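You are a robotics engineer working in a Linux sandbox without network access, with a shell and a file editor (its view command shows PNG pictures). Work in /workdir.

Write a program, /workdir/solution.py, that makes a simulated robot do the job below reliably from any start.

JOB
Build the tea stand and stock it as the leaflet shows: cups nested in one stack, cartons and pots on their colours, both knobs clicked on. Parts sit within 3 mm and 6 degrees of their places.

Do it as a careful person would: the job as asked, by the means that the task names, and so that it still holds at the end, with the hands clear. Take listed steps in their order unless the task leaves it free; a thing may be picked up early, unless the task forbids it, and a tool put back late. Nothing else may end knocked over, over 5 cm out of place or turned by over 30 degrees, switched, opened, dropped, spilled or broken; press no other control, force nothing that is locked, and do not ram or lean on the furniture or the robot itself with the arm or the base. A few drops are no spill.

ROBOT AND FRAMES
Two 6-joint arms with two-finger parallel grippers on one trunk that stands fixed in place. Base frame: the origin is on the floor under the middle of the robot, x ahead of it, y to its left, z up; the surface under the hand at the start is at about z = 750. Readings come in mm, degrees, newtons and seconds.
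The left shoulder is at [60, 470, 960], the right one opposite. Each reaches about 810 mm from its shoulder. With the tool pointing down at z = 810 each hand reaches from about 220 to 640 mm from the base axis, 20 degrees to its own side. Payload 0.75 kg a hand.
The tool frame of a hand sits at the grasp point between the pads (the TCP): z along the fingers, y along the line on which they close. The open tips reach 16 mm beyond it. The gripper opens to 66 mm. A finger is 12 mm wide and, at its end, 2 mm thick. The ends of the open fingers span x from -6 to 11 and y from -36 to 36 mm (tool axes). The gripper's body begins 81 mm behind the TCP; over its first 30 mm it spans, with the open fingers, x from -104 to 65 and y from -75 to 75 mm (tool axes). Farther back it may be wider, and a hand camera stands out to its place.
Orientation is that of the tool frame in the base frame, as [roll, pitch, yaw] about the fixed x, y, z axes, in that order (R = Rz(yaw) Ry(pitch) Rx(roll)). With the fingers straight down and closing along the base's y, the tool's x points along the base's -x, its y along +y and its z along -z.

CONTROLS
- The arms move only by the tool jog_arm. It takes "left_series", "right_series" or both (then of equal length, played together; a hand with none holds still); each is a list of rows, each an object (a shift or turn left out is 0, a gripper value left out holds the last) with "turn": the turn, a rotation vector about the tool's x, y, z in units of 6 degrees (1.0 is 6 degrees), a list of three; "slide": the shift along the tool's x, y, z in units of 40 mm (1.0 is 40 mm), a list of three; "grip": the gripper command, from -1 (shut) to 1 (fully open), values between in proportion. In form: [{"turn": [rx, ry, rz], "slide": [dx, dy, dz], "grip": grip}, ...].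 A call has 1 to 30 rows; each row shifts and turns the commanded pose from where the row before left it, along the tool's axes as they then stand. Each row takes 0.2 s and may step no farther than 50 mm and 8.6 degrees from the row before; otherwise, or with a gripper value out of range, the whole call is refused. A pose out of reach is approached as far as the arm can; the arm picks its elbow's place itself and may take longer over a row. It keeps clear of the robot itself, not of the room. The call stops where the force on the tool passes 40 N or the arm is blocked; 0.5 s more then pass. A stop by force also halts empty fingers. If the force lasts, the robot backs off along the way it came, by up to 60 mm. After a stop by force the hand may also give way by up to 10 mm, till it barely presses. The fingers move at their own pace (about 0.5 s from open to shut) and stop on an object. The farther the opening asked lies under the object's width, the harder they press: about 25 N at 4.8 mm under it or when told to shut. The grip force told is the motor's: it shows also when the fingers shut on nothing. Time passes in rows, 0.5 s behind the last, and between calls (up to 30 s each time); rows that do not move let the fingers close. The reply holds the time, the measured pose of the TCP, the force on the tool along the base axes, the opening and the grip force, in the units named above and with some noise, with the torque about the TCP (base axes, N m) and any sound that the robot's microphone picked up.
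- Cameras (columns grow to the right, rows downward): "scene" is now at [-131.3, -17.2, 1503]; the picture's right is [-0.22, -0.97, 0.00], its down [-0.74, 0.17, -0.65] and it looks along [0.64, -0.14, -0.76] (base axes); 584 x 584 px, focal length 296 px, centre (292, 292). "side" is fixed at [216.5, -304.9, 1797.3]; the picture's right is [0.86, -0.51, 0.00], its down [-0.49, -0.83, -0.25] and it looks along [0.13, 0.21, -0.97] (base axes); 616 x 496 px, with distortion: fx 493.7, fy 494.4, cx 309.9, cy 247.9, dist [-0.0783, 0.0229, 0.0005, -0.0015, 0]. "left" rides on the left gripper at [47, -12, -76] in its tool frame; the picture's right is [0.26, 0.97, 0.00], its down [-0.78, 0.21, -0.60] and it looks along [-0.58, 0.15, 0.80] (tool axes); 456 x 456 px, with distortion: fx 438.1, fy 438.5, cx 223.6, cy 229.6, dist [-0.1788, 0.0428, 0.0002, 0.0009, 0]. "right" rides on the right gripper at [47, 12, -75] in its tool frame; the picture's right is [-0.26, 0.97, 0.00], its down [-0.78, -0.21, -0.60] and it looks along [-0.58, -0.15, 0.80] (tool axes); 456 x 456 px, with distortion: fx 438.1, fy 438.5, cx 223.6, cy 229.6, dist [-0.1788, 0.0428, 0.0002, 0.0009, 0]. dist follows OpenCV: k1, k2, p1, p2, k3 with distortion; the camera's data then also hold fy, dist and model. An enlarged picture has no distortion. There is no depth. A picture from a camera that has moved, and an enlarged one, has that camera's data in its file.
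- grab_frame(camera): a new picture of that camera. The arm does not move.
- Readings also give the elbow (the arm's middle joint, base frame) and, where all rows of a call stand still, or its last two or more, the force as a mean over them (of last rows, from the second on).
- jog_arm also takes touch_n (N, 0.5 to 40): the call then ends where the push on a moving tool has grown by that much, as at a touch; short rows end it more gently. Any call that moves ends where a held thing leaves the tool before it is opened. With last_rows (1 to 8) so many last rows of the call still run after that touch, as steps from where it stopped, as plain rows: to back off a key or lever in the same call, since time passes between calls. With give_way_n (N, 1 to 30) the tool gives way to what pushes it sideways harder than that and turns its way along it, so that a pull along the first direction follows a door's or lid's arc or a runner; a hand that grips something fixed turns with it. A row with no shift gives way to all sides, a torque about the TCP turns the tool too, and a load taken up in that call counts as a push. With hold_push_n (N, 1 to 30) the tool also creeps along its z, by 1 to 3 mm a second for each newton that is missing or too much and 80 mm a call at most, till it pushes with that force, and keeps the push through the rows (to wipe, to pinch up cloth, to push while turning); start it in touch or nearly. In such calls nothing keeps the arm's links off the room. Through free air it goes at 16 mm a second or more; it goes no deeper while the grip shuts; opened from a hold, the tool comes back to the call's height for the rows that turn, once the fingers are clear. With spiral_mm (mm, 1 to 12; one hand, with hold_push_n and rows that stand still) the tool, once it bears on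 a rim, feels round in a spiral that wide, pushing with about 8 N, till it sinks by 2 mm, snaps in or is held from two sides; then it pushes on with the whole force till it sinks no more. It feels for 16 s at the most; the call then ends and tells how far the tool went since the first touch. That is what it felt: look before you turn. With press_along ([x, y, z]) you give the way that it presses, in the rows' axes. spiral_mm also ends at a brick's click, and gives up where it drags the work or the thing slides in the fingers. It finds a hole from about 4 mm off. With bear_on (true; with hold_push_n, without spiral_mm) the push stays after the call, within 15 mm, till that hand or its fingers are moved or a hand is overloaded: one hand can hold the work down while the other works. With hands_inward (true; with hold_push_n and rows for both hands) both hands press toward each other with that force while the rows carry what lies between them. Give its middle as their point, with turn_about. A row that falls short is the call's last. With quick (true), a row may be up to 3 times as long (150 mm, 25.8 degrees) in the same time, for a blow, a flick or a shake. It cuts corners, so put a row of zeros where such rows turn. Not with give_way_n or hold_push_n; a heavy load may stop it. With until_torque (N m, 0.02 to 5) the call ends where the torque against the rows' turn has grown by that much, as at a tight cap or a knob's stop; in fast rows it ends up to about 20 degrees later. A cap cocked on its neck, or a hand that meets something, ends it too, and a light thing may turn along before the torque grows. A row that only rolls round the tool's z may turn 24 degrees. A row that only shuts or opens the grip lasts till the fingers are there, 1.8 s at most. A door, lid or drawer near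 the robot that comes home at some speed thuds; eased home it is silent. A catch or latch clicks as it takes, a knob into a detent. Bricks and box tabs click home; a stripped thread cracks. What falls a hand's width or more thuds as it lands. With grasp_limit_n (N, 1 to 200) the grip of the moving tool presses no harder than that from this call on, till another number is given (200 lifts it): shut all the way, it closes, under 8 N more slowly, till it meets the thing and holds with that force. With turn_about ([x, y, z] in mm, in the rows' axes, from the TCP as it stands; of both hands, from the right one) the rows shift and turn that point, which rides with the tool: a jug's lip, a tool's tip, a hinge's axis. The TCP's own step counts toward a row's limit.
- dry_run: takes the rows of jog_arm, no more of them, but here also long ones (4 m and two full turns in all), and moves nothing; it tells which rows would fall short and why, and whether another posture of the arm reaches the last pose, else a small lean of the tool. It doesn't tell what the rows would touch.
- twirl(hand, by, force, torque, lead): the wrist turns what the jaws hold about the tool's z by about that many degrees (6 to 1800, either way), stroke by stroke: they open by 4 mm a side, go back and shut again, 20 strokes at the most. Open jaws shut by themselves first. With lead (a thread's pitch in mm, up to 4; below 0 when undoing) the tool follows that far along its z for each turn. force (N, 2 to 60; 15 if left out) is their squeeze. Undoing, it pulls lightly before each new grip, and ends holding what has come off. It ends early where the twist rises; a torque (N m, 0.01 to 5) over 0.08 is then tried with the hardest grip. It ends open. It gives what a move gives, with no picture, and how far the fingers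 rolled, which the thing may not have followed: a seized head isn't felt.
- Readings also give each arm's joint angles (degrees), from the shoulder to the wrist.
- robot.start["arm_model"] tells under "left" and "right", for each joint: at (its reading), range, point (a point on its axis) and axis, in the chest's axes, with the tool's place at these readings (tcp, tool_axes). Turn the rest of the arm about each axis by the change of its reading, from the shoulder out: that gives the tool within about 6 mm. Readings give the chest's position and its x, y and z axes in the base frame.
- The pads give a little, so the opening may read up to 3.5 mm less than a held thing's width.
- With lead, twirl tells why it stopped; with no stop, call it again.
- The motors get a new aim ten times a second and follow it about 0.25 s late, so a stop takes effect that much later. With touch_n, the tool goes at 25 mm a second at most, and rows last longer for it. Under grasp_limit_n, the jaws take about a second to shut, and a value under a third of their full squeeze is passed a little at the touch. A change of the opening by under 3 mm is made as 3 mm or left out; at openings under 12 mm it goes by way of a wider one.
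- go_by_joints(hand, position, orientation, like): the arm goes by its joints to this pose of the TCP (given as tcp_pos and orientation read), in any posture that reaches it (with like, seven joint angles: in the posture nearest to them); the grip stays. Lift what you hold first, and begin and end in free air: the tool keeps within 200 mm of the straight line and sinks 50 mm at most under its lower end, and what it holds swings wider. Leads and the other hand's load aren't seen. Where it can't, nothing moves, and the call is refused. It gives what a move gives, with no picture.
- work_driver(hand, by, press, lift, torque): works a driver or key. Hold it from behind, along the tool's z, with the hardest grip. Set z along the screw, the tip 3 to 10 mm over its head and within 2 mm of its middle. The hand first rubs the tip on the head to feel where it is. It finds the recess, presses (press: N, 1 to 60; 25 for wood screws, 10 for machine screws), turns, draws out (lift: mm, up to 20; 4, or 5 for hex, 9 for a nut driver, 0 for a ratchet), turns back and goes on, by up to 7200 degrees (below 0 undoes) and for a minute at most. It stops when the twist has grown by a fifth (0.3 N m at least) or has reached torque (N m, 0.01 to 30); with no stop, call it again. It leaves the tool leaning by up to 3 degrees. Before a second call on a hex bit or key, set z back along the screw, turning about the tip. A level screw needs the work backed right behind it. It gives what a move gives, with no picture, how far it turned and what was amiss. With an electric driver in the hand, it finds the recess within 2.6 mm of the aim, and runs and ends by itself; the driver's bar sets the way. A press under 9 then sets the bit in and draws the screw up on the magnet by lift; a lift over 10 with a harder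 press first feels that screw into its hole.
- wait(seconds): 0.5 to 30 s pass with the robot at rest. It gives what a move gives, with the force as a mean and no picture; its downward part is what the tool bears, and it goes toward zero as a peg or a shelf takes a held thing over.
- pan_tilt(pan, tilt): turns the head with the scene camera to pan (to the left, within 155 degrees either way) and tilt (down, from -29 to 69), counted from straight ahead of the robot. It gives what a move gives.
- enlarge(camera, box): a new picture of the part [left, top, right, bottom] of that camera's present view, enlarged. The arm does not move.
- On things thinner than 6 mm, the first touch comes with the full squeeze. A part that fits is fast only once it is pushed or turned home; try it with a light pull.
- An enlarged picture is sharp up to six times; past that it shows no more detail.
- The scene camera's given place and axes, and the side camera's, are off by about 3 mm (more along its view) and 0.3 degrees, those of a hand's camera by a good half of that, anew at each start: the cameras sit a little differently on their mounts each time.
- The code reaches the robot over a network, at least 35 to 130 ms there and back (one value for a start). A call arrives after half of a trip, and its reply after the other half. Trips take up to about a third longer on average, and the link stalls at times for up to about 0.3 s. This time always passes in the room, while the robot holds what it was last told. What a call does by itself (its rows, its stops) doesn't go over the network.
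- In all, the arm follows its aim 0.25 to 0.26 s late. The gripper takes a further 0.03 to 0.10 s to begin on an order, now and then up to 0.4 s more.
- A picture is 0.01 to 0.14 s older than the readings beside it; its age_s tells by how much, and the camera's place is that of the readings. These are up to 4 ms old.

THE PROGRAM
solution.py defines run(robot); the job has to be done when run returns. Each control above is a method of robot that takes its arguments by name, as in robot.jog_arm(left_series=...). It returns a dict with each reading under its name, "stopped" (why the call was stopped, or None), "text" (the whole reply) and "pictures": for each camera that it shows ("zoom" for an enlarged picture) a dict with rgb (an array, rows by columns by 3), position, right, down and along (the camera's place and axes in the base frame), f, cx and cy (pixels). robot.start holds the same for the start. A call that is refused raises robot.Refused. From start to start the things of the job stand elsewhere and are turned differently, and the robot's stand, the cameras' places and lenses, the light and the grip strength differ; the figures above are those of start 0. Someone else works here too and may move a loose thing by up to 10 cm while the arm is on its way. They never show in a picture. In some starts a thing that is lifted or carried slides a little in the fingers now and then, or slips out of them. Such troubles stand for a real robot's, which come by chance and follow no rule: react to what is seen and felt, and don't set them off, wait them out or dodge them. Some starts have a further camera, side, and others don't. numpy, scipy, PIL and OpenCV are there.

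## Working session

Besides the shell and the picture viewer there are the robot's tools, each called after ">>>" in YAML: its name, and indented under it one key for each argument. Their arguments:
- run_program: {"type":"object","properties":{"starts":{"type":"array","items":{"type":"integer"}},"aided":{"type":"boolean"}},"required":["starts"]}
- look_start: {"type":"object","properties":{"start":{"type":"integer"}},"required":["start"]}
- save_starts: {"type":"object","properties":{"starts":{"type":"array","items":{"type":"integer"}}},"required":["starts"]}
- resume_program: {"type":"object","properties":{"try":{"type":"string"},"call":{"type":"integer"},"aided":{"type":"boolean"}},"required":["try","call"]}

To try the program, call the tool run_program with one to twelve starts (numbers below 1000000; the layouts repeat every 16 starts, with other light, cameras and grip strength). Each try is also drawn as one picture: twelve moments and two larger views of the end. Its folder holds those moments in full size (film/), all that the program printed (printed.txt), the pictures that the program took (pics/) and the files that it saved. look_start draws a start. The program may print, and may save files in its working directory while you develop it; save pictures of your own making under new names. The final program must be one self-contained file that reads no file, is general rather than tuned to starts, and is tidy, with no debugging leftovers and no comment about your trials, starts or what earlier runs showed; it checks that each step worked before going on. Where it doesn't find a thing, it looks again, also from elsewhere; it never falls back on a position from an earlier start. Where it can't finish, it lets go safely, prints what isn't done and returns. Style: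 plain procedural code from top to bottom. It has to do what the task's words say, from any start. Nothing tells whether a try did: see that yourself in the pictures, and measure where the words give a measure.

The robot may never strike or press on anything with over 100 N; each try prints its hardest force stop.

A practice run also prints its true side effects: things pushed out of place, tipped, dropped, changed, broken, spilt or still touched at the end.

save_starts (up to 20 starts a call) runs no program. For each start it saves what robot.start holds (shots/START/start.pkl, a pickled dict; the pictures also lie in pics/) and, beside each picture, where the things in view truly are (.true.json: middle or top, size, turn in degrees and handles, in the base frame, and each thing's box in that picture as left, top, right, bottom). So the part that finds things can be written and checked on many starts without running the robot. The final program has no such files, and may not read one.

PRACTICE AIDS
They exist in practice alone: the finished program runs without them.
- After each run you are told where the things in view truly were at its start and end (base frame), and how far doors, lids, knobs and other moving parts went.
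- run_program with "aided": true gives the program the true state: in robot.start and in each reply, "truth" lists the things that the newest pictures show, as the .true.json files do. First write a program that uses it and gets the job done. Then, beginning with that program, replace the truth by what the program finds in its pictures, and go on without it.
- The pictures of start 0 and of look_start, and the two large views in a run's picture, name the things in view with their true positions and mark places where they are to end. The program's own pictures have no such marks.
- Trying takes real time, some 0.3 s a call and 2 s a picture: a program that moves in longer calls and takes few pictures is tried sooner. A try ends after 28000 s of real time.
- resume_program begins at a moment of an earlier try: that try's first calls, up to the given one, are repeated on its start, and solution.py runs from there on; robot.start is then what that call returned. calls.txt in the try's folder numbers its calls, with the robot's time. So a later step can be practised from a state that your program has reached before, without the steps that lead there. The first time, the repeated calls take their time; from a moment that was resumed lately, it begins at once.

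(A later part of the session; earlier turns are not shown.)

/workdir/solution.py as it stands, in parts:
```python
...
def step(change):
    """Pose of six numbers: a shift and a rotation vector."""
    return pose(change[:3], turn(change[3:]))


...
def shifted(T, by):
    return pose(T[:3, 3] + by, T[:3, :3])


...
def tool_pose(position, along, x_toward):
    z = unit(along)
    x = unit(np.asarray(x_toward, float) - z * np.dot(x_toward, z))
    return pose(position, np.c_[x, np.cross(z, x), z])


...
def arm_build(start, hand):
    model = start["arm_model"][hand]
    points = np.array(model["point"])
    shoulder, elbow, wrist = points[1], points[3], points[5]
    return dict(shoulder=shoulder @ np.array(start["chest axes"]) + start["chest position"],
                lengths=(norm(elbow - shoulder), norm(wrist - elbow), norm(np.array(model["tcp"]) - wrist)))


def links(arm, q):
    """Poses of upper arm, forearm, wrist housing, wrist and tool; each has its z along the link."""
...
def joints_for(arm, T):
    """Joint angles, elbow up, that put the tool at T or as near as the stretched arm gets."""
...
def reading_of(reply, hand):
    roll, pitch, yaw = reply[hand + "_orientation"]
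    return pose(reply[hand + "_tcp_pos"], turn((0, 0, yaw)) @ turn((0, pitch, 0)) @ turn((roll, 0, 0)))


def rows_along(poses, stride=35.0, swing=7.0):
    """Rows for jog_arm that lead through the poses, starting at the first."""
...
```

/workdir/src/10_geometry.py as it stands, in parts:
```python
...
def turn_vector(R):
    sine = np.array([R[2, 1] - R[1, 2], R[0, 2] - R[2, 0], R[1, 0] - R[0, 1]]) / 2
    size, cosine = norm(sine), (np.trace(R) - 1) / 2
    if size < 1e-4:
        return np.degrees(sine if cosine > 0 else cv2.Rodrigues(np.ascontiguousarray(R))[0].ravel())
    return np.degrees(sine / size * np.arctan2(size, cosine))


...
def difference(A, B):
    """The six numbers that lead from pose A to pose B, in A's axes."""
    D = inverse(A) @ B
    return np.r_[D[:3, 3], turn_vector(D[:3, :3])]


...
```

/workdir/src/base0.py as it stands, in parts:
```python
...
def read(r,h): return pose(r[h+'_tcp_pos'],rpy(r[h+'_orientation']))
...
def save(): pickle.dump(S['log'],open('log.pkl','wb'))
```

>>> run_program:
  starts: [0,21]

```text
start 0: the program ran to its end; ended at 282 s after 231 calls; force stops 0; side effects: none; picture: runs/007_start0/film.png
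truly, at the start (base frame, mm): stand base middle [467.0, -141.0, 768.0], turned -91.0 degrees; long wall middle [374.0, -139.0, 783.0], turned -91.0 degrees; long wall middle [321.0, -139.0, 783.0], turned -91.0 degrees; short divider middle [515.0, -347.0, 788.0], turned -91.0 degrees; short divider middle [514.0, -387.0, 788.0], turned -91.0 degrees; tall end panel middle [514.0, -427.0, 833.0], turned -91.0 degrees; tall end panel middle [513.0, -467.0, 833.0], turned -91.0 degrees; top rail middle [570.0, -142.0, 776.0], turned -91.0 degrees; small tea cup middle [321.0, 199.0, 786.0], turned -145.0 degrees; small tea cup middle [441.0, 175.0, 786.0], turned -91.0 degrees; small tea cup middle [548.0, 196.0, 786.0], turned 22.0 degrees; small tea cup middle [355.0, 57.0, 786.0], turned 1.0 degrees; small tea cup middle [429.0, 82.0, 786.0], turned -91.0 degrees; tea carton middle [392.0, -405.0, 794.0], turned -91.0 degrees; tea carton middle [391.0, -465.0, 794.0], turned -91.0 degrees; tea carton middle [410.0, -345.0, 794.0], turned 149.0 degrees
truly, at the end (base frame, mm): stand base middle [467.0, -141.0, 768.0], turned -91.0 degrees; long wall middle [374.0, -139.0, 783.0], turned -91.0 degrees; long wall middle [321.0, -139.0, 783.0], turned -91.0 degrees; short divider middle [515.0, -347.0, 788.0], turned -91.0 degrees; short divider middle [514.0, -387.0, 788.0], turned -91.0 degrees; tall end panel middle [514.0, -427.0, 833.0], turned -91.0 degrees; tall end panel middle [513.0, -467.0, 833.0], turned -91.0 degrees; top rail middle [570.0, -142.0, 776.0], turned -91.0 degrees; small tea cup middle [321.0, 199.0, 786.0], turned -145.0 degrees; small tea cup middle [441.0, 175.0, 786.0], turned -91.0 degrees; small tea cup middle [548.0, 196.0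, 786.0], turned 22.0 degrees; small tea cup middle [355.0, 57.0, 786.0], turned 1.0 degrees; small tea cup middle [429.0, 82.0, 786.0], turned -91.0 degrees; tea carton middle [392.0, -405.0, 794.0], turned -91.0 degrees; tea carton middle [391.0, -465.0, 794.0], turned -91.0 degrees; tea carton middle [410.0, -345.0, 794.0], turned 149.0 degrees

start 21: the program ran to its end; ended at 286 s after 231 calls; force stops 0; side effects: none; picture: runs/007_start21/film.png
truly, at the start (base frame, mm): stand base middle [516.0, -138.0, 768.0], turned -91.0 degrees; long wall middle [423.0, -135.0, 783.0], turned -91.0 degrees; long wall middle [370.0, -134.0, 783.0], turned -91.0 degrees; short divider middle [562.0, -344.0, 788.0], turned -91.0 degrees; short divider middle [561.0, -384.0, 788.0], turned -91.0 degrees; tall end panel middle [560.0, -424.0, 833.0], turned -91.0 degrees; tall end panel middle [559.0, -464.0, 833.0], turned -91.0 degrees; top rail middle [619.0, -140.0, 776.0], turned -91.0 degrees; small tea cup middle [412.0, 204.0, 786.0], turned 165.0 degrees; small tea cup middle [493.0, 178.0, 786.0], turned -91.0 degrees; small tea cup middle [607.0, 189.0, 786.0], turned 53.0 degrees; small tea cup middle [363.0, 84.0, 786.0], turned 170.0 degrees; small tea cup middle [470.0, 79.0, 786.0], turned 51.0 degrees; tea carton middle [438.0, -401.0, 794.0], turned -91.0 degrees; tea carton middle [437.0, -461.0, 794.0], turned -91.0 degrees; tea carton middle [440.0, -341.0, 794.0], turned -91.0 degrees
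truly, at the end (base frame, mm): stand base middle [516.0, -138.0, 768.0], turned -91.0 degrees; long wall middle [423.0, -135.0, 783.0], turned -91.0 degrees; long wall middle [370.0, -134.0, 783.0], turned -91.0 degrees; short divider middle [562.0, -344.0, 788.0], turned -91.0 degrees; short divider middle [561.0, -384.0, 788.0], turned -91.0 degrees; tall end panel middle [560.0, -424.0, 833.0], turned -91.0 degrees; tall end panel middle [559.0, -464.0, 833.0], turned -91.0 degrees; top rail middle [619.0, -140.0, 776.0], turned -91.0 degrees; small tea cup middle [412.0, 204.0, 786.0], turned 165.0 degrees; small tea cup middle [493.0, 178.0, 786.0], turned -91.0 degrees; small tea cup middle [607.0, 189.0, 786.0], turned 53.0 degrees; small tea cup middle [363.0, 84.0, 786.0], turned 170.0 degrees; small tea cup middle [470.0, 79.0, 786.0], turned 51.0 degrees; tea carton middle [438.0, -401.0, 794.0], turned -91.0 degrees; tea carton middle [437.0, -461.0, 794.0], turned -91.0 degrees; tea carton middle [440.0, -341.0, 794.0], turned -91.0 degrees
```

```bash
cd /workdir; export OMP_NUM_THREADS=1 OPENBLAS_NUM_THREADS=1; cat > tmp/a3.py <<'EOF'
exec(open('/workdir/dev.py').read())
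for s in (0,21):
    L=pickle.load(open(f'runs/007_start{s}/log.pkl','rb'))
    if s==0:
        st=[l for l in L if l['tag']=='stair'][:30]
        for a,b in zip(st,st[1:]): print((b['cmd']-b['q']),(b['q']-a['q']),b['F'])
    for m in 'ABC':
        print(s,m,end=' ')
        for it in range(6):
            E=np.array([difference(l['goal'],l['T']) for l in L if l['tag']==m+str(it)])
            print('| %.2f %.2f'%(np.sqrt((E[:,:3]**2).sum(1).mean()),np.sqrt((E[:,3:]**2).sum(1).mean())),end=' ')
        print()
EOF
python3 tmp/a3.py
```

```text
[-0.    0.25 -0.86  0.14  0.17  0.28] [-0.03  0.15 -0.14  0.27  0.12 -0.17] [-8.8, -7.0, -1.4]
[ 0.14  0.3  -0.9   0.02  0.28  0.4 ] [ 0.01  0.15 -0.16  0.32  0.1   0.07] [-9.8, -7.6, -2.7]
[ 0.21  0.13 -0.54  0.16 -0.04  0.34] [ 0.07  0.37 -0.56  0.06  0.52  0.26] [-8.9, -7.9, -1.7]
[ 0.21  0.07 -0.46  0.12  0.15  0.43] [ 0.16  0.26 -0.28  0.24  0.01  0.11] [-10.3, -8.7, -2.7]
[ 0.23 -0.07 -0.08  0.11 -0.25  0.2 ] [ 0.12  0.34 -0.58  0.21  0.6   0.43] [-6.8, -6.0, -0.8]
[ 0.27 -0.16  0.06  0.21 -0.46  0.02] [ 0.12  0.28 -0.33  0.1   0.41  0.38] [-10.3, -7.9, -3.7]
[ 0.35  0.01 -0.08  0.19 -0.23  0.21] [ 0.07  0.04 -0.06  0.22 -0.03  0.01] [-3.2, -3.4, 1.4]
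[ 0.28  0.15 -0.26  0.3  -0.15  0.13] [ 0.22  0.05 -0.03  0.09  0.13  0.28] [-10.5, -8.2, -2.7]
[ 0.37  0.29 -0.39  0.35 -0.15  0.22] [ 0.05  0.06 -0.06  0.15  0.2   0.11] [-7.4, -6.6, -0.4]
[ 0.18 -0.   -0.13  0.1  -0.39 -0.03] [ 0.04  0.09 -0.06  0.05  0.03  0.05] [-6.3, -6.1, -0.3]
[ 0.05 -0.24  0.08 -0.2  -0.51 -0.16] [-0.01  0.04 -0.01  0.1  -0.08 -0.07] [-6.1, -4.9, -1.2]
[-0.1  -0.41  0.25 -0.15 -0.38 -0.16] [-0.01 -0.03  0.03 -0.25 -0.33 -0.2 ] [0.4, 1.2, 0.5]
[-0.23 -0.62  0.47 -0.13 -0.46 -0.23] [-0.02  0.02 -0.02 -0.22 -0.13 -0.13] [5.7, 4.9, 2.0]
[-0.16 -0.83  0.71 -0.31 -0.65 -0.3 ] [-0.22  0.   -0.04 -0.02 -0.01 -0.13] [1.2, 1.7, -0.7]
[-0.28 -1.    0.43 -0.17 -0.21 -0.2 ] [-0.04 -0.02  0.48 -0.34 -0.65 -0.3 ] [10.0, 8.0, 1.9]
[-0.26 -1.14  0.6   0.03 -0.59 -0.29] [-0.17 -0.06  0.03 -0.4   0.18 -0.12] [5.4, 5.9, 0.5]
[-0.22 -1.34  0.62 -0.07 -0.58 -0.22] [-0.2  -0.    0.18 -0.1  -0.21 -0.26] [10.8, 8.7, 1.7]
[-0.17 -1.26  0.33 -0.24 -0.24  0.1 ] [-0.2  -0.28  0.49 -0.03 -0.54 -0.53] [11.8, 9.4, 1.1]
[-0.17 -1.28  0.44  0.05 -0.39  0.07] [-0.15 -0.17  0.08 -0.49 -0.05 -0.17] [10.2, 7.7, 0.3]
[-0.06 -0.97  0.13  0.29 -0.19 -0.01] [ 0.04 -0.11  0.12 -0.04  0.    0.28] [12.6, 8.5, 1.1]
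[ 0.1  -0.75 -0.12  0.25 -0.1   0.11] [-0.01 -0.02  0.05  0.24  0.11  0.08] [0.6, 0.5, -2.7]
[ 0.25 -0.53 -0.36  0.08 -0.01  0.37] [-0.   -0.03  0.04  0.37  0.11 -0.06] [-1.5, -1.2, -2.3]
[ 0.18 -0.38 -0.12  0.31 -0.46  0.08] [ 0.22  0.06 -0.45 -0.03  0.66  0.49] [-3.5, -3.5, -3.0]
[ 0.24 -0.21 -0.27  0.34 -0.35  0.19] [ 0.1   0.03 -0.05  0.17  0.09  0.1 ] [-5.3, -4.8, -2.4]
[ 0.33  0.03 -0.4   0.01 -0.29  0.31] [ 0.05 -0.04 -0.07  0.53  0.14  0.08] [-7.4, -7.4, -2.6]
[ 0.48  0.23 -0.58 -0.09 -0.13  0.56] [ 0.    0.   -0.01  0.3   0.05 -0.05] [-10.3, -8.3, -2.5]
[ 0.33  0.23 -0.34  0.18 -0.23  0.08] [ 0.3   0.2  -0.44 -0.07  0.29  0.68] [-9.2, -9.2, -3.4]
[ 0.36  0.33 -0.3   0.24 -0.21  0.11] [ 0.12  0.1  -0.24  0.14  0.19  0.17] [-4.9, -4.3, 0.3]
[ 0.26  0.25 -0.3   0.35 -0.24  0.06] [ 0.25  0.28 -0.2   0.09  0.23  0.25] [-9.4, -7.6, -3.9]
0 A | 9.44 1.22 | 3.19 0.51 | 3.66 0.45 | 4.07 0.42 | 3.18 0.45 | 2.50 0.43 
0 B | 4.76 0.56 | 5.45 0.56 | 5.14 0.62 | 3.86 0.43 | 3.04 0.57 | 1.70 0.37 
0 C | 6.68 1.08 | 2.90 0.38 | 3.13 0.36 | 3.36 0.34 | 2.13 0.37 | 2.60 0.29 
21 A | 8.26 1.18 | 3.66 0.56 | 3.12 0.37 | 4.26 0.53 | 3.04 0.50 | 2.39 0.35 
21 B | 5.73 0.91 | 4.71 0.57 | 4.38 0.54 | 3.25 0.49 | 2.83 0.41 | 2.03 0.38 
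21 C | 6.05 1.08 | 2.63 0.43 | 2.81 0.31 | 2.00 0.35 | 2.03 0.39 | 2.21 0.32 
```

```bash
cd /workdir; export OMP_NUM_THREADS=1 OPENBLAS_NUM_THREADS=1; cat > tmp/a3.py <<'EOF'
exec(open('/workdir/dev.py').read())
import matplotlib; matplotlib.use('Agg')
EOF
python3 tmp/a3.py; cat > tmp/a3.py <<'EOF'
exec(open('/workdir/dev.py').read())
L=pickle.load(open(f'runs/007_start0/log.pkl','rb'))
A=[l for l in L if l['tag'][0] in 'AC']
for a,b in list(zip(A,A[1:]))[:14]+list(zip(A,A[1:]))[28:42]:
    print(b['tag'],b['t'],'dcmd',b['cmd']-a['cmd'],'lag',b['cmd']-b['q'],'err',b['T'][:3,3]-b['goal'][:3,3])
print(b['ja'],b['q'])
EOF
python3 tmp/a3.py; sed -n 60,66p runs/007_start0/calls.txt | cut -c1-400
```

```text
A0 29.4 dcmd [-0.19  0.52  3.95  0.92 -4.12 -1.97] lag [-0.34 -0.49  0.55  0.45 -0.3  -0.52] err [-0.56  2.33 -2.04]
A1 30.2 dcmd [-0.34 -0.49  0.55  0.45 -0.3  -0.52] lag [-0.31 -0.98  0.5   0.33 -0.38 -0.31] err [-0.16  0.03 -5.14]
A2 30.9 dcmd [ 0.03 -0.49 -0.05 -0.12 -0.07  0.21] lag [-0.14 -1.37  0.26 -0.12 -0.44  0.04] err [-0.26 -0.67 -4.94]
A3 31.9 dcmd [ 0.17 -0.39 -0.23 -0.45 -0.06  0.35] lag [-0.   -1.47  0.09 -0.01 -0.59 -0.16] err [ 0.14 -1.77 -2.44]
A4 32.6 dcmd [ 0.13 -0.1  -0.17  0.11 -0.14 -0.19] lag [ 0.17 -1.44 -0.09  0.02 -0.61 -0.21] err [ 0.54 -1.77 -0.94]
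A5 33.4 dcmd [ 0.17  0.03 -0.19  0.03 -0.02 -0.06] lag [ 0.31 -1.28 -0.04  0.19 -0.69 -0.34] err [ 1.04 -1.47  1.66]
Aup 34.1 dcmd [ 1.58  0.   -2.72 -7.07  3.45  5.02] lag [ 0.22 -1.09 -0.75 -0.37  0.05  0.37] err [-1.42 -0.45  9.67]
A0 35.1 dcmd [-0.18  0.5   3.99  0.71 -4.31 -1.48] lag [ 0.01 -0.48  0.36  0.14 -0.25 -0.31] err [ 0.88  0.15 -2.83]
A1 35.8 dcmd [ 0.01 -0.48  0.36  0.14 -0.25 -0.31] lag [ 0.01 -0.98  0.75  0.09 -0.67 -0.33] err [ 0.08  0.55 -2.83]
A2 36.6 dcmd [-0.01 -0.5   0.39 -0.05 -0.41 -0.02] lag [ 0.05 -1.48  0.67 -0.21 -0.67 -0.11] err [-0.22  0.35 -5.13]
A3 37.3 dcmd [ 0.05 -0.5  -0.07 -0.3   0.    0.22] lag [ 0.04 -1.42  0.49 -0.15 -0.58  0.03] err [-0.32 -0.35 -0.53]
A4 38.1 dcmd [-0.01  0.06 -0.18  0.06  0.08  0.14] lag [ 0.01 -1.27  0.33 -0.05 -0.44  0.07] err [-0.22 -0.15  0.47]
A5 38.8 dcmd [-0.04  0.15 -0.16  0.1   0.15  0.04] lag [-0.02 -1.11  0.16  0.04 -0.3   0.11] err [-0.22 -0.25  0.57]
Aup 39.7 dcmd [-1.15  0.73 -2.72  2.6   3.9  -1.87] lag [-0.14 -0.42  0.    0.37 -0.55 -0.23] err [ 0.98  1.54 19.86]
C0 75.5 dcmd [ 0.24  0.22  4.46  0.52 -4.61 -0.94] lag [-0.11 -0.59  0.44  0.16 -0.75 -0.34] err [-0.9   0.43 -3.98]
C1 78.2 dcmd [-0.08 -0.47  0.35  0.13 -0.6  -0.27] lag [ 0.04 -0.73  0.66  0.11 -0.77 -0.26] err [ 1.4  -0.37 -0.68]
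C2 81.0 dcmd [ 0.1  -0.21  0.25 -0.01 -0.13  0.01] lag [ 0.14 -0.72  0.1   0.03 -0.16 -0.16] err [ 0.7  -0.97 -2.88]
C3 83.8 dcmd [ 0.1  -0.04 -0.4  -0.07  0.46  0.09] lag [-0.04 -0.22 -0.57 -0.22 -0.01  0.04] err [-3.3   0.23  0.22]
C4 86.6 dcmd [-0.13  0.4  -0.62 -0.22  0.22  0.18] lag [ 0.05 -0.59 -0.06  0.14 -0.42 -0.25] err [ 1.1  -0.77 -0.98]
C5 89.3 dcmd [ 0.04 -0.22  0.29  0.25 -0.29 -0.2 ] lag [ 0.01 -0.42  0.11  0.12 -0.52 -0.33] err [0.1  0.33 2.52]
Cup 90.1 dcmd [ 0.78  1.19 -6.13  0.33  7.81 -1.69] lag [ 0.27  0.67 -1.6   0.21  0.71 -0.07] err [-0.91 -5.92 21.67]
C0 92.8 dcmd [ 0.07  0.62  3.8   0.54 -4.31 -1.12] lag [-0.16 -0.35 -0.09  0.25 -0.17 -0.4 ] err [-1.21  0.18 -4.43]
C1 95.6 dcmd [-0.13 -0.28 -0.07  0.2  -0.14 -0.32] lag [-0.09 -0.54 -0.18  0.04 -0.39 -0.08] err [-0.91 -0.52 -3.43]
C2 98.5 dcmd [ 0.03 -0.21 -0.08 -0.12 -0.21  0.19] lag [ 0.04 -0.65  0.2   0.17 -0.11 -0.04] err [2.79 0.08 1.07]
C3 101.3 dcmd [ 0.1  -0.13  0.29  0.08  0.18  0.07] lag [ 0.04 -0.66  0.35  0.03 -0.85 -0.05] err [-1.31 -0.52  0.17]
C4 104.0 dcmd [ 0.02 -0.03  0.17 -0.1  -0.56  0.  ] lag [-0.14 -0.75  0.25  0.11 -0.38 -0.18] err [-0.21  1.58 -0.93]
C5 106.8 dcmd [-0.14 -0.08 -0.04  0.05  0.27 -0.1 ] lag [-0.04 -0.68  0.43 -0.25 -0.59  0.06] err [-0.11  0.48  1.67]
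Cup 107.6 dcmd [-3.05  1.75 -2.8   6.58  2.6  -1.21] lag [ 0.12  0.17 -0.42  0.3  -0.31 -0.05] err [-2.3  -2.95 23.15]
[34.7, 25.6, 0.0, 70.2, 20.4, 61.9, 31.8] [34.73 36.81 59.05 20.36 61.85 31.81]
60 49.9 s jog_arm
61 50.8 s jog_arm
62 51.8 s jog_arm
63 52.5 s jog_arm
64 53.3 s jog_arm
65 54.0 s jog_arm
66 54.8 s jog_armTraceback (most recent call last):
  File "/workdir/tmp/a3.py", line 2, in <module>
    import matplotlib; matplotlib.use('Agg')
    ^^^^^^^^^^^^^^^^^
ModuleNotFoundError: No module named 'matplotlib'
```

```bash
cd /workdir; cat > src/e3.py <<'EOF'
import pickle,time
def run(robot):
    log=[]; S={'r':robot.start}
    arms={h:arm_build(robot.start,h) for h in('left','right')}
    cmd={h:reading_of(robot.start,h) for h in arms}
    def note(h,r,tag):
        q=joints_for(arms[h],reading_of(r,h))
        log.append(dict(h=h,tag=tag,t=r['time_s'],cmd=joints_for(arms[h],cmd[h]),q=q,T=reading_of(r,h),F=r[h+'_contact_force'],ja=r[h+'_joint angles']))
    def go(h,Ts,tag):
        rows=rows_along([cmd[h]]+list(Ts))
        while rows:
            r=robot.jog_arm(**{h+'_series':rows[:30]}); rows=rows[30:]
            if r['stopped']: print('STOP',r['stopped'])
        cmd[h]=Ts[-1]; note(h,r,tag)
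    go('left',[tool_pose([250,400,1080],[0,0,-1],[-1,0,0])],'park')
    h='right'; arm=arms[h]; fk=lambda q:links(arm,q)[-1]
    T0=tool_pose([480,-100,990],[.2,.5,-1],[-1,0,0])
    go(h,[T0],'far'); q0=joints_for(arm,T0)
    for d in (-25,25):
        go(h,[shifted(cmd[h],[0,0,d])],'step')
        for i in range(24): note(h,robot.wait(seconds=.5),'wait')
    for j in (1,2,4,0):
        for sg,n in ((1,16),(-1,24),(1,18)):
            for i in range(n):
                q0=q0+sg*np.eye(6)[j]*.12; go(h,[fk(q0)],'stair%d'%j)
    pickle.dump(log,open('log.pkl','wb'))
EOF
cat src/[0-9]*.py src/e3.py > solution.py
cat >> dev.py <<'EOF'
def plot(series,f,w=1300,h=150):
    "series: list of (title, x, [y...])"
    ims=[]
    for title,x,ys in series:
        im=np.full((h,w,3),255,np.uint8); x=np.array(x,float); lo=min(np.min(y) for y in ys); hi=max(np.max(y) for y in ys)+1e-9
        for y,c in zip(ys,[(0,0,0),(220,0,0),(0,140,0),(0,0,220),(200,120,0),(160,0,160)]):
            p=np.c_[10+(x-x.min())/(np.ptp(x)+1e-9)*(w-20),h-6-(np.array(y)-lo)/(hi-lo)*(h-24)]
            cv2.polylines(im,[np.round(p*16).astype(np.int32)],False,c,1,cv2.LINE_AA,4)
        cv2.putText(im,'%s  y %.2f..%.2f  x %.0f..%.0f'%(title,lo,hi,x.min(),x.max()),(4,13),0,.45,(0,0,0),1,cv2.LINE_AA); im[-1]=128; ims.append(im)
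    Image.fromarray(np.vstack(ims)).save(f)
EOF
```

```text
(no output)
```

>>> run_program:
  starts: [0]

```text
start 0: the program ran to its end; ended at 232 s after 284 calls; force stops 0; side effects: none; picture: runs/008_start0/film.png
truly, at the start (base frame, mm): stand base middle [467.0, -141.0, 768.0], turned -91.0 degrees; long wall middle [374.0, -139.0, 783.0], turned -91.0 degrees; long wall middle [321.0, -139.0, 783.0], turned -91.0 degrees; short divider middle [515.0, -347.0, 788.0], turned -91.0 degrees; short divider middle [514.0, -387.0, 788.0], turned -91.0 degrees; tall end panel middle [514.0, -427.0, 833.0], turned -91.0 degrees; tall end panel middle [513.0, -467.0, 833.0], turned -91.0 degrees; top rail middle [570.0, -142.0, 776.0], turned -91.0 degrees; small tea cup middle [321.0, 199.0, 786.0], turned -145.0 degrees; small tea cup middle [441.0, 175.0, 786.0], turned -91.0 degrees; small tea cup middle [548.0, 196.0, 786.0], turned 22.0 degrees; small tea cup middle [355.0, 57.0, 786.0], turned 1.0 degrees; small tea cup middle [429.0, 82.0, 786.0], turned -91.0 degrees; tea carton middle [392.0, -405.0, 794.0], turned -91.0 degrees; tea carton middle [391.0, -465.0, 794.0], turned -91.0 degrees; tea carton middle [410.0, -345.0, 794.0], turned 149.0 degrees
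truly, at the end (base frame, mm): stand base middle [467.0, -141.0, 768.0], turned -91.0 degrees; long wall middle [374.0, -139.0, 783.0], turned -91.0 degrees; long wall middle [321.0, -139.0, 783.0], turned -91.0 degrees; short divider middle [515.0, -347.0, 788.0], turned -91.0 degrees; short divider middle [514.0, -387.0, 788.0], turned -91.0 degrees; tall end panel middle [514.0, -427.0, 833.0], turned -91.0 degrees; tall end panel middle [513.0, -467.0, 833.0], turned -91.0 degrees; top rail middle [570.0, -142.0, 776.0], turned -91.0 degrees; small tea cup middle [321.0, 199.0, 786.0], turned -145.0 degrees; small tea cup middle [441.0, 175.0, 786.0], turned -91.0 degrees; small tea cup middle [548.0, 196.0, 786.0], turned 22.0 degrees; small tea cup middle [355.0, 57.0, 786.0], turned 1.0 degrees; small tea cup middle [429.0, 82.0, 786.0], turned -91.0 degrees; tea carton middle [392.0, -405.0, 794.0], turned -91.0 degrees; tea carton middle [391.0, -465.0, 794.0], turned -91.0 degrees; tea carton middle [410.0, -345.0, 794.0], turned 149.0 degrees
```

```bash
cd /workdir; export OMP_NUM_THREADS=1 OPENBLAS_NUM_THREADS=1; cat > tmp/a3.py <<'EOF'
exec(open('/workdir/dev.py').read())
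L=pickle.load(open(f'runs/008_start0/log.pkl','rb'))[1:]
t=[l['t'] for l in L]; C=np.array([l['cmd'] for l in L]); Q=np.array([l['q'] for l in L])
c0=C[-1]; C2=C.copy(); 
plot([('j%d lag (black), cmd(red), q(green)'%j,t,[C[:,j]-Q[:,j],np.clip(C[:,j]-C[52,j],-2,2),np.clip(Q[:,j]-C[52,j],-2,2)]) for j in range(6)],'tmp/a.png',h=170)
EOF
python3 tmp/a3.py
```

```text
(no output)
```

View /workdir/tmp/a.png

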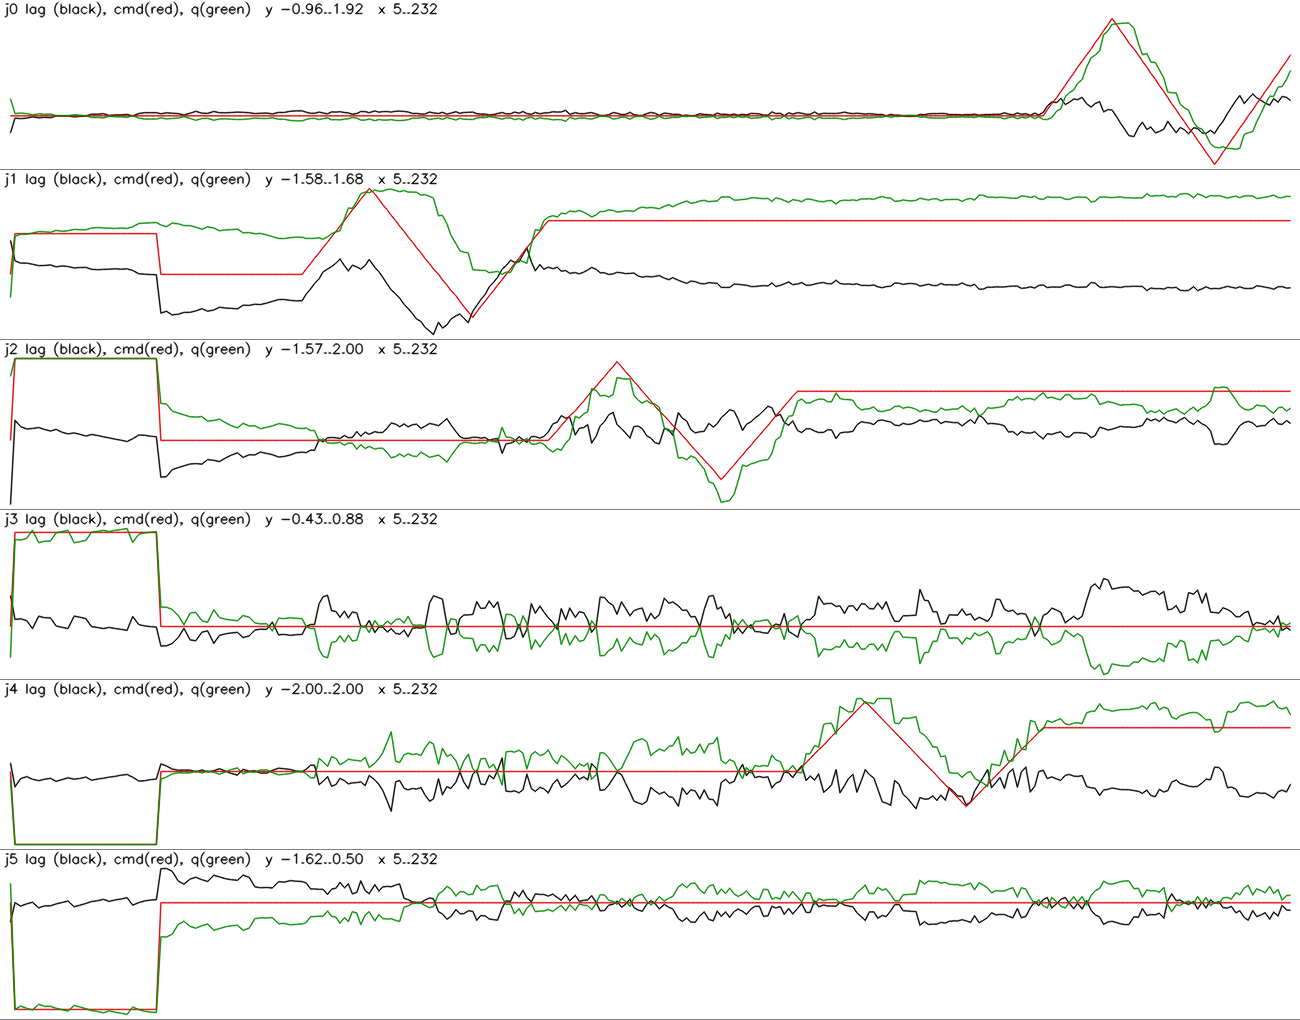

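```bash
cd /workdir; export OMP_NUM_THREADS=1 OPENBLAS_NUM_THREADS=1; cat > tmp/a3.py <<'EOF'
exec(open('/workdir/dev.py').read())
L=pickle.load(open(f'runs/008_start0/log.pkl','rb'))[2:]
st=pickle.load(open('shots/0/start.pkl','rb')); arm=arm_build(st,'right')
t=[l['t'] for l in L]; C=[links(arm,l['cmd'])[-1] for l in L]
E=np.array([np.r_[l['T'][:3,3]-c[:3,3],turn_vector(l['T'][:3,:3]@c[:3,:3].T)] for l,c in zip(L,C)])
F=np.array([l['F'] for l in L])
plot([('xyz'[j%3]+(' pos' if j<3 else ' rot'),t,[E[:,j]]) for j in range(6)]+[('F',t,list(F.T))],'tmp/a.png',h=140)
for l in L[200:222]: print(l['t'],l['ja'],l['cmd'],l['F'])
EOF
python3 tmp/a3.py
```

```text
170.7 [36.2, 26.6, 0.0, 73.8, 17.1, 59.2, 33.0] [36.23 37.29 62.99 17.08 58.37 32.75] [-4.6, -1.8, -0.6]
171.4 [36.2, 26.6, 0.0, 73.8, 17.0, 58.7, 32.9] [36.23 37.29 62.99 17.08 58.25 32.75] [2.0, -0.1, 1.8]
172.2 [36.2, 26.6, 0.0, 73.8, 17.0, 58.7, 32.9] [36.23 37.29 62.99 17.08 58.13 32.75] [2.0, 0.7, 1.1]
172.9 [36.2, 26.6, 0.0, 73.8, 17.0, 58.7, 32.9] [36.23 37.29 62.99 17.08 58.01 32.75] [-0.4, 0.1, -0.1]
173.7 [36.2, 26.6, 0.0, 73.8, 17.0, 58.7, 32.9] [36.23 37.29 62.99 17.08 57.89 32.75] [-4.7, -4.2, -1.5]
174.4 [36.2, 26.6, 0.0, 73.7, 17.0, 58.7, 32.9] [36.23 37.29 62.99 17.08 57.77 32.75] [-6.2, -4.4, -1.2]
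175.2 [36.2, 26.6, 0.0, 73.7, 17.0, 58.7, 32.9] [36.23 37.29 62.99 17.08 57.89 32.75] [-3.2, -2.6, -0.4]
175.9 [36.2, 26.6, 0.0, 73.7, 17.0, 58.6, 32.9] [36.23 37.29 62.99 17.08 58.01 32.75] [-1.7, -0.6, 1.5]
176.7 [36.2, 26.6, 0.0, 73.7, 17.1, 58.4, 32.9] [36.23 37.29 62.99 17.08 58.13 32.75] [2.0, 3.4, 2.3]
177.4 [36.2, 26.6, 0.0, 73.8, 17.1, 58.4, 32.9] [36.23 37.29 62.99 17.08 58.25 32.75] [5.2, 4.1, 2.2]
178.2 [36.2, 26.6, 0.0, 73.9, 17.1, 58.4, 32.9] [36.23 37.29 62.99 17.08 58.37 32.75] [5.8, 4.6, 2.4]
178.9 [36.2, 26.6, 0.0, 73.8, 17.0, 59.0, 32.9] [36.23 37.29 62.99 17.08 58.49 32.75] [-4.5, -3.8, -2.2]
179.7 [36.2, 26.6, 0.0, 73.9, 16.9, 58.9, 32.9] [36.23 37.29 62.99 17.08 58.61 32.75] [3.6, 2.2, 0.7]
180.4 [36.2, 26.6, 0.0, 73.9, 16.9, 58.9, 32.9] [36.23 37.29 62.99 17.08 58.73 32.75] [3.6, 2.2, 0.9]
181.2 [36.2, 26.6, 0.0, 73.9, 16.9, 59.3, 32.9] [36.23 37.29 62.99 17.08 58.85 32.75] [0.4, -0.6, 0.5]
181.9 [36.2, 26.6, 0.0, 74.0, 17.0, 59.1, 32.8] [36.23 37.29 62.99 17.08 58.97 32.75] [7.4, 5.7, 2.6]
182.7 [36.2, 26.6, 0.0, 74.0, 17.0, 59.1, 32.8] [36.23 37.29 62.99 17.08 59.09 32.75] [5.7, 5.7, 2.3]
183.5 [36.2, 26.6, 0.0, 74.1, 17.0, 59.7, 32.8] [36.23 37.29 62.99 17.08 59.21 32.75] [0.2, 0.7, -0.6]
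184.2 [36.2, 26.6, 0.0, 74.1, 17.0, 59.3, 32.8] [36.23 37.29 62.99 17.08 59.33 32.75] [7.2, 5.1, 2.1]
185.0 [36.2, 26.5, 0.0, 74.1, 17.0, 59.3, 32.8] [36.23 37.29 62.99 17.08 59.45 32.75] [6.5, 3.1, 1.4]
185.8 [36.2, 26.6, 0.0, 74.1, 17.2, 60.2, 32.7] [36.23 37.29 62.99 17.08 59.57 32.75] [-3.0, -0.9, -0.8]
186.6 [36.2, 26.5, 0.0, 74.1, 17.2, 60.0, 32.7] [36.23 37.29 62.99 17.08 59.69 32.75] [2.9, 2.4, 1.3]
```

View /workdir/tmp/a.png

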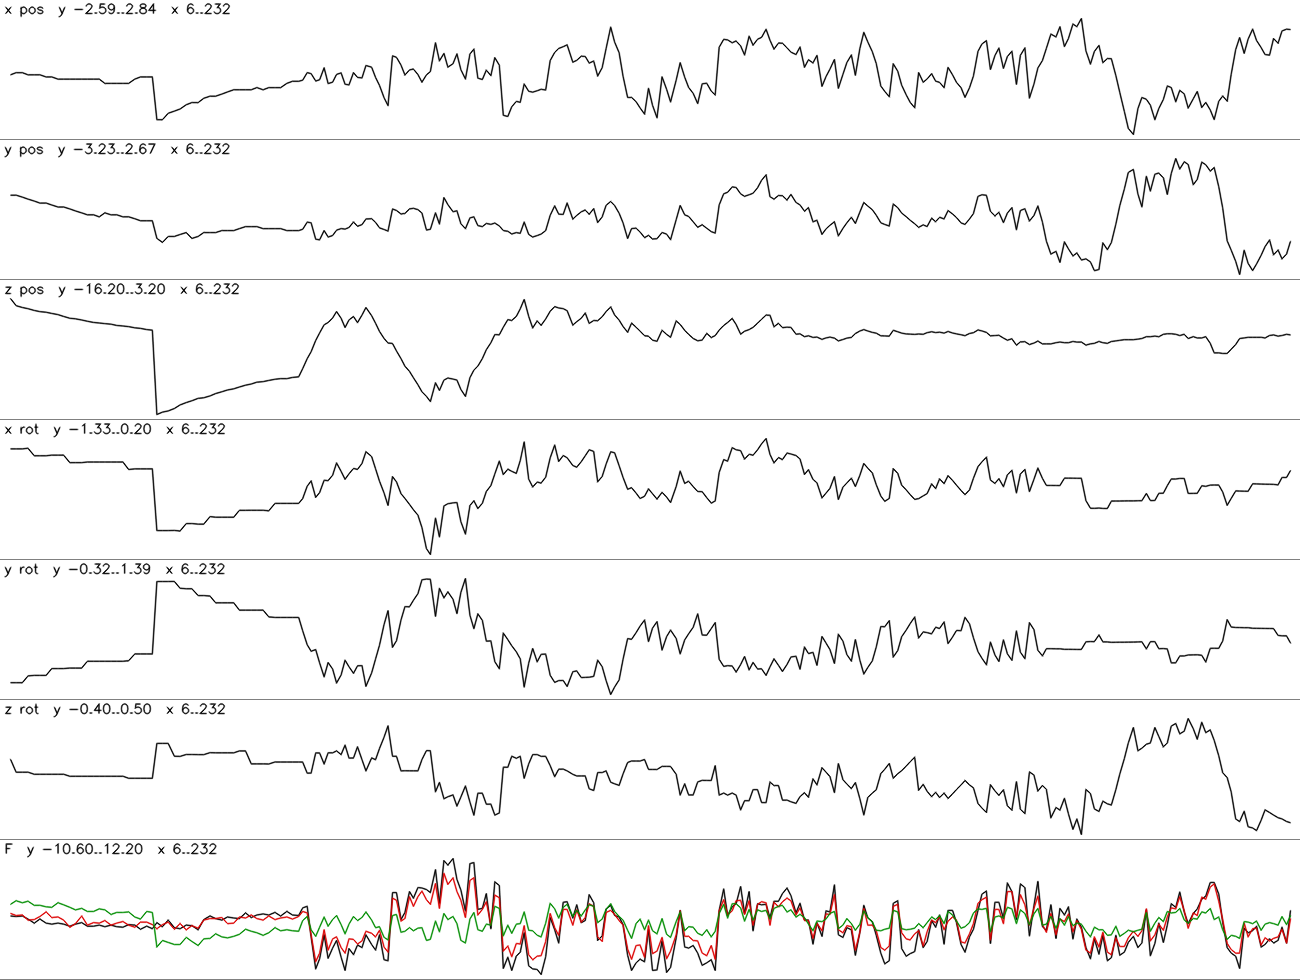

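```bash
cd /workdir; cat > src/e3.py <<'EOF'
import pickle,time
def run(robot):
    log=[]; S={'r':robot.start}
    arms={h:arm_build(robot.start,h) for h in('left','right')}
    cmd={h:reading_of(robot.start,h) for h in arms}
    def note(h,r,tag):
        q=joints_for(arms[h],reading_of(r,h))
        log.append(dict(h=h,tag=tag,t=r['time_s'],C=cmd[h],cmd=joints_for(arms[h],cmd[h]),q=q,T=reading_of(r,h),F=r[h+'_contact_force'],M=r[h+'_ft_torque'],ja=r[h+'_joint angles'],text=r['text']))
    def go(h,Ts,tag,**kw):
        rows=rows_along([cmd[h]]+list(Ts))
        while rows:
            r=robot.jog_arm(**{h+'_series':rows[:30]},**kw); rows=rows[30:]
            if r['stopped']: print('STOP',r['stopped'])
        cmd[h]=Ts[-1]; note(h,r,tag)
    go('left',[tool_pose([250,400,1080],[0,0,-1],[-1,0,0])],'park')
    h='right'; arm=arms[h]; fk=lambda q:links(arm,q)[-1]
    T0=tool_pose([480,-100,990],[.2,.5,-1],[-1,0,0])
    go(h,[T0],'far')
    for i in range(15): go(h,[cmd[h]],'zero')
    for d in ([.1,0,0],[0,0,-.1],[0,0,-.4],[.4,0,0],[0,.4,0],[-.4,0,0]):
        for i in range(25): go(h,[shifted(cmd[h],d)],'ramp')
    for d in ([0,0,-1],[0,0,1]):
        for i in range(20): go(h,[shifted(cmd[h],np.array(d)*k/4) for k in (1,2,3,4,4,4)],'ramp4')
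    pickle.dump(log,open('log.pkl','wb'))
EOF
cat src/[0-9]*.py src/e3.py > solution.py
```

```text
(no output)
```

>>> run_program:
  starts: [0]

```text
start 0: the program ran to its end; ended at 198 s after 207 calls; force stops 0; side effects: none; picture: runs/009_start0/film.png
truly, at the start (base frame, mm): stand base middle [467.0, -141.0, 768.0], turned -91.0 degrees; long wall middle [374.0, -139.0, 783.0], turned -91.0 degrees; long wall middle [321.0, -139.0, 783.0], turned -91.0 degrees; short divider middle [515.0, -347.0, 788.0], turned -91.0 degrees; short divider middle [514.0, -387.0, 788.0], turned -91.0 degrees; tall end panel middle [514.0, -427.0, 833.0], turned -91.0 degrees; tall end panel middle [513.0, -467.0, 833.0], turned -91.0 degrees; top rail middle [570.0, -142.0, 776.0], turned -91.0 degrees; small tea cup middle [321.0, 199.0, 786.0], turned -145.0 degrees; small tea cup middle [441.0, 175.0, 786.0], turned -91.0 degrees; small tea cup middle [548.0, 196.0, 786.0], turned 22.0 degrees; small tea cup middle [355.0, 57.0, 786.0], turned 1.0 degrees; small tea cup middle [429.0, 82.0, 786.0], turned -91.0 degrees; tea carton middle [392.0, -405.0, 794.0], turned -91.0 degrees; tea carton middle [391.0, -465.0, 794.0], turned -91.0 degrees; tea carton middle [410.0, -345.0, 794.0], turned 149.0 degrees
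truly, at the end (base frame, mm): stand base middle [467.0, -141.0, 768.0], turned -91.0 degrees; long wall middle [374.0, -139.0, 783.0], turned -91.0 degrees; long wall middle [321.0, -139.0, 783.0], turned -91.0 degrees; short divider middle [515.0, -347.0, 788.0], turned -91.0 degrees; short divider middle [514.0, -387.0, 788.0], turned -91.0 degrees; tall end panel middle [514.0, -427.0, 833.0], turned -91.0 degrees; tall end panel middle [513.0, -467.0, 833.0], turned -91.0 degrees; top rail middle [570.0, -142.0, 776.0], turned -91.0 degrees; small tea cup middle [321.0, 199.0, 786.0], turned -145.0 degrees; small tea cup middle [441.0, 175.0, 786.0], turned -91.0 degrees; small tea cup middle [548.0, 196.0, 786.0], turned 22.0 degrees; small tea cup middle [355.0, 57.0, 786.0], turned 1.0 degrees; small tea cup middle [429.0, 82.0, 786.0], turned -91.0 degrees; tea carton middle [392.0, -405.0, 794.0], turned -91.0 degrees; tea carton middle [391.0, -465.0, 794.0], turned -91.0 degrees; tea carton middle [410.0, -345.0, 794.0], turned 149.0 degrees
```

```bash
cd /workdir; export OMP_NUM_THREADS=1 OPENBLAS_NUM_THREADS=1; cat > tmp/a3.py <<'EOF'
exec(open('/workdir/dev.py').read())
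L=pickle.load(open(f'runs/009_start0/log.pkl','rb'))[1:]
st=pickle.load(open('shots/0/start.pkl','rb')); arm=arm_build(st,'right')
t=[l['t'] for l in L]
def Jac(q):
    T=links(arm,q)[-1]; J=[]
    for j in range(6):
        U=links(arm,q+np.eye(6)[j]*.01)[-1]; J.append(np.r_[(U[:3,3]-T[:3,3])/1000,np.radians(turn_vector(U[:3,:3]@T[:3,:3].T))]/np.radians(.01))
    return np.array(J).T
tau=np.array([Jac(l['q']).T@np.r_[l['F'],l['M']] for l in L]); lag=np.array([l['cmd']-l['q'] for l in L])
S=[]
for j in range(6):
    k=np.polyfit(lag[:,j],tau[:,j],1); print(j,k,np.corrcoef(lag[:,j],tau[:,j])[0,1])
    S.append(('j%d lag, -tau scaled(red) std %.2f'%(j,tau[:,j].std()),t,[lag[:,j],lag[:,j].mean()-(tau[:,j]-tau[:,j].mean())/tau[:,j].std()*lag[:,j].std()]))
E=np.array([l['T'][:3,3]-l['C'][:3,3] for l in L])
plot(S+[('pos err xyz',t,list(E.T))],'tmp/a.png',h=150)
print(L[30]['text'])
EOF
python3 tmp/a3.py
```

```text
0 [-2.96 -0.12] -0.7105222147733972
1 [0.08 0.22] 0.05486577166938406
2 [-2.    2.11] -0.6767158323640381
3 [ 0.66 -0.29] 0.4137083629176907
4 [2.22 1.86] 0.4663190638808433
5 [-0.19 -0.08] -0.6884618369698752
time_s: 27.1
left_tcp_pos: [249.1, 400.6, 1081.4]
left_orientation: [-179.2, -0.2, -179.7]
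left_contact_force: [2.7, -1.2, 1.0]
left_ft_torque: [0.03, -0.02, 0.1]
left_gripper_width: 66.0
left_finger_force: 0.1
left_joint angles: [19.3, -29.7, 0.0, 113.8, 0.8, 95.9, 19.6]
left_elbow: [-32.0, 501.8, 1249.9]
right_tcp_pos: [478.6, -99.7, 989.9]
right_orientation: [153.4, 8.8, 175.5]
right_contact_force: [-7.5, -4.9, -1.9]
right_ft_torque: [0.01, -0.09, -0.05]
right_gripper_width: 66.0
right_finger_force: 0.0
right_joint angles: [36.4, 24.9, 0.0, 72.9, 16.8, 59.2, 33.1]
right_elbow: [204.8, -363.1, 1207.1]
right joints allow a turn about the tool's z of: [140.0, -200.0]
chest position: [-0.2, 0.0, 959.8]
chest axes: [[1.0, 0.0, 0.0], [0.0, 1.0, 0.0], [0.0, 0.0, 1.0]]
head pan, tilt: [-12.8, 49.4]
```

View /workdir/tmp/a.png

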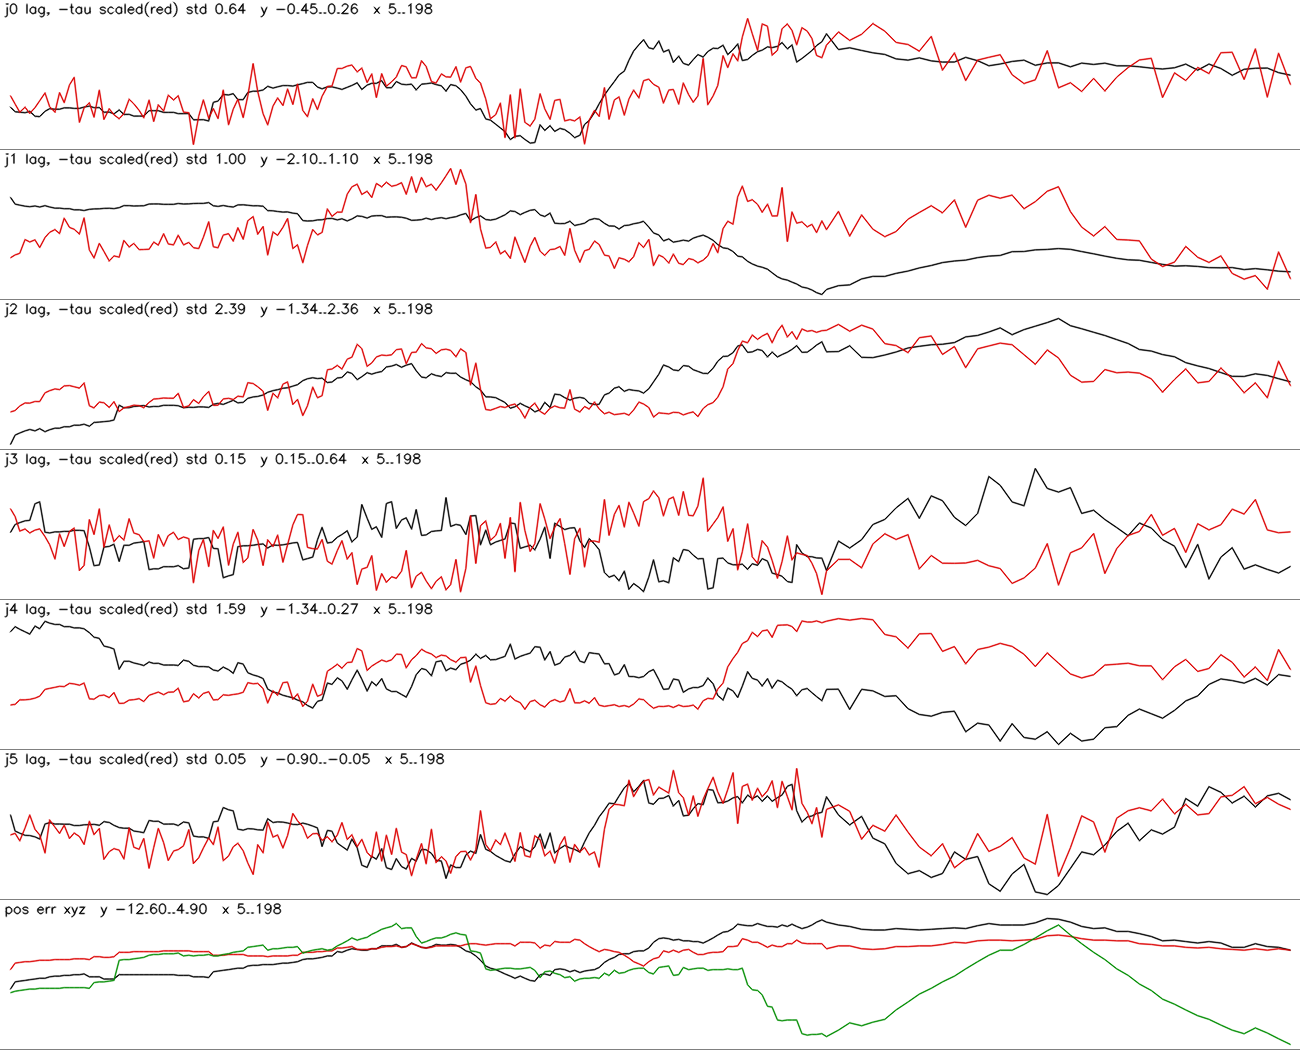

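```bash
cd /workdir; python3 - <<'EOF'
s=open('src/e3.py').read()
a=s.index("    for i in range(15)"); b=s.index("    pickle.dump")
s=s[:a]+'''    for i in range(3): note(h,robot.wait(seconds=8),'wait')
    for d in ([0,.1,0],[0,-.1,0],[.1,0,0],[0,0,.1],[0,.02,0],[0,.4,0]):
        for i in range(20): go(h,[cmd[h]@step(np.r_[0,0,0,d])],'rot')
        for i in range(4): go(h,[cmd[h]],'zero')
    for i in range(20): go(h,[cmd[h]@step([0,0,0,0,-.1,0]),cmd[h]@step([0,0,0,0,-.1,0]),cmd[h]@step([0,0,0,0,-.1,0])],'rot+2')
'''+s[b:]
open('src/e3.py','w').write(s)
EOF
cat src/[0-9]*.py src/e3.py > solution.py
```

```text
(no output)
```

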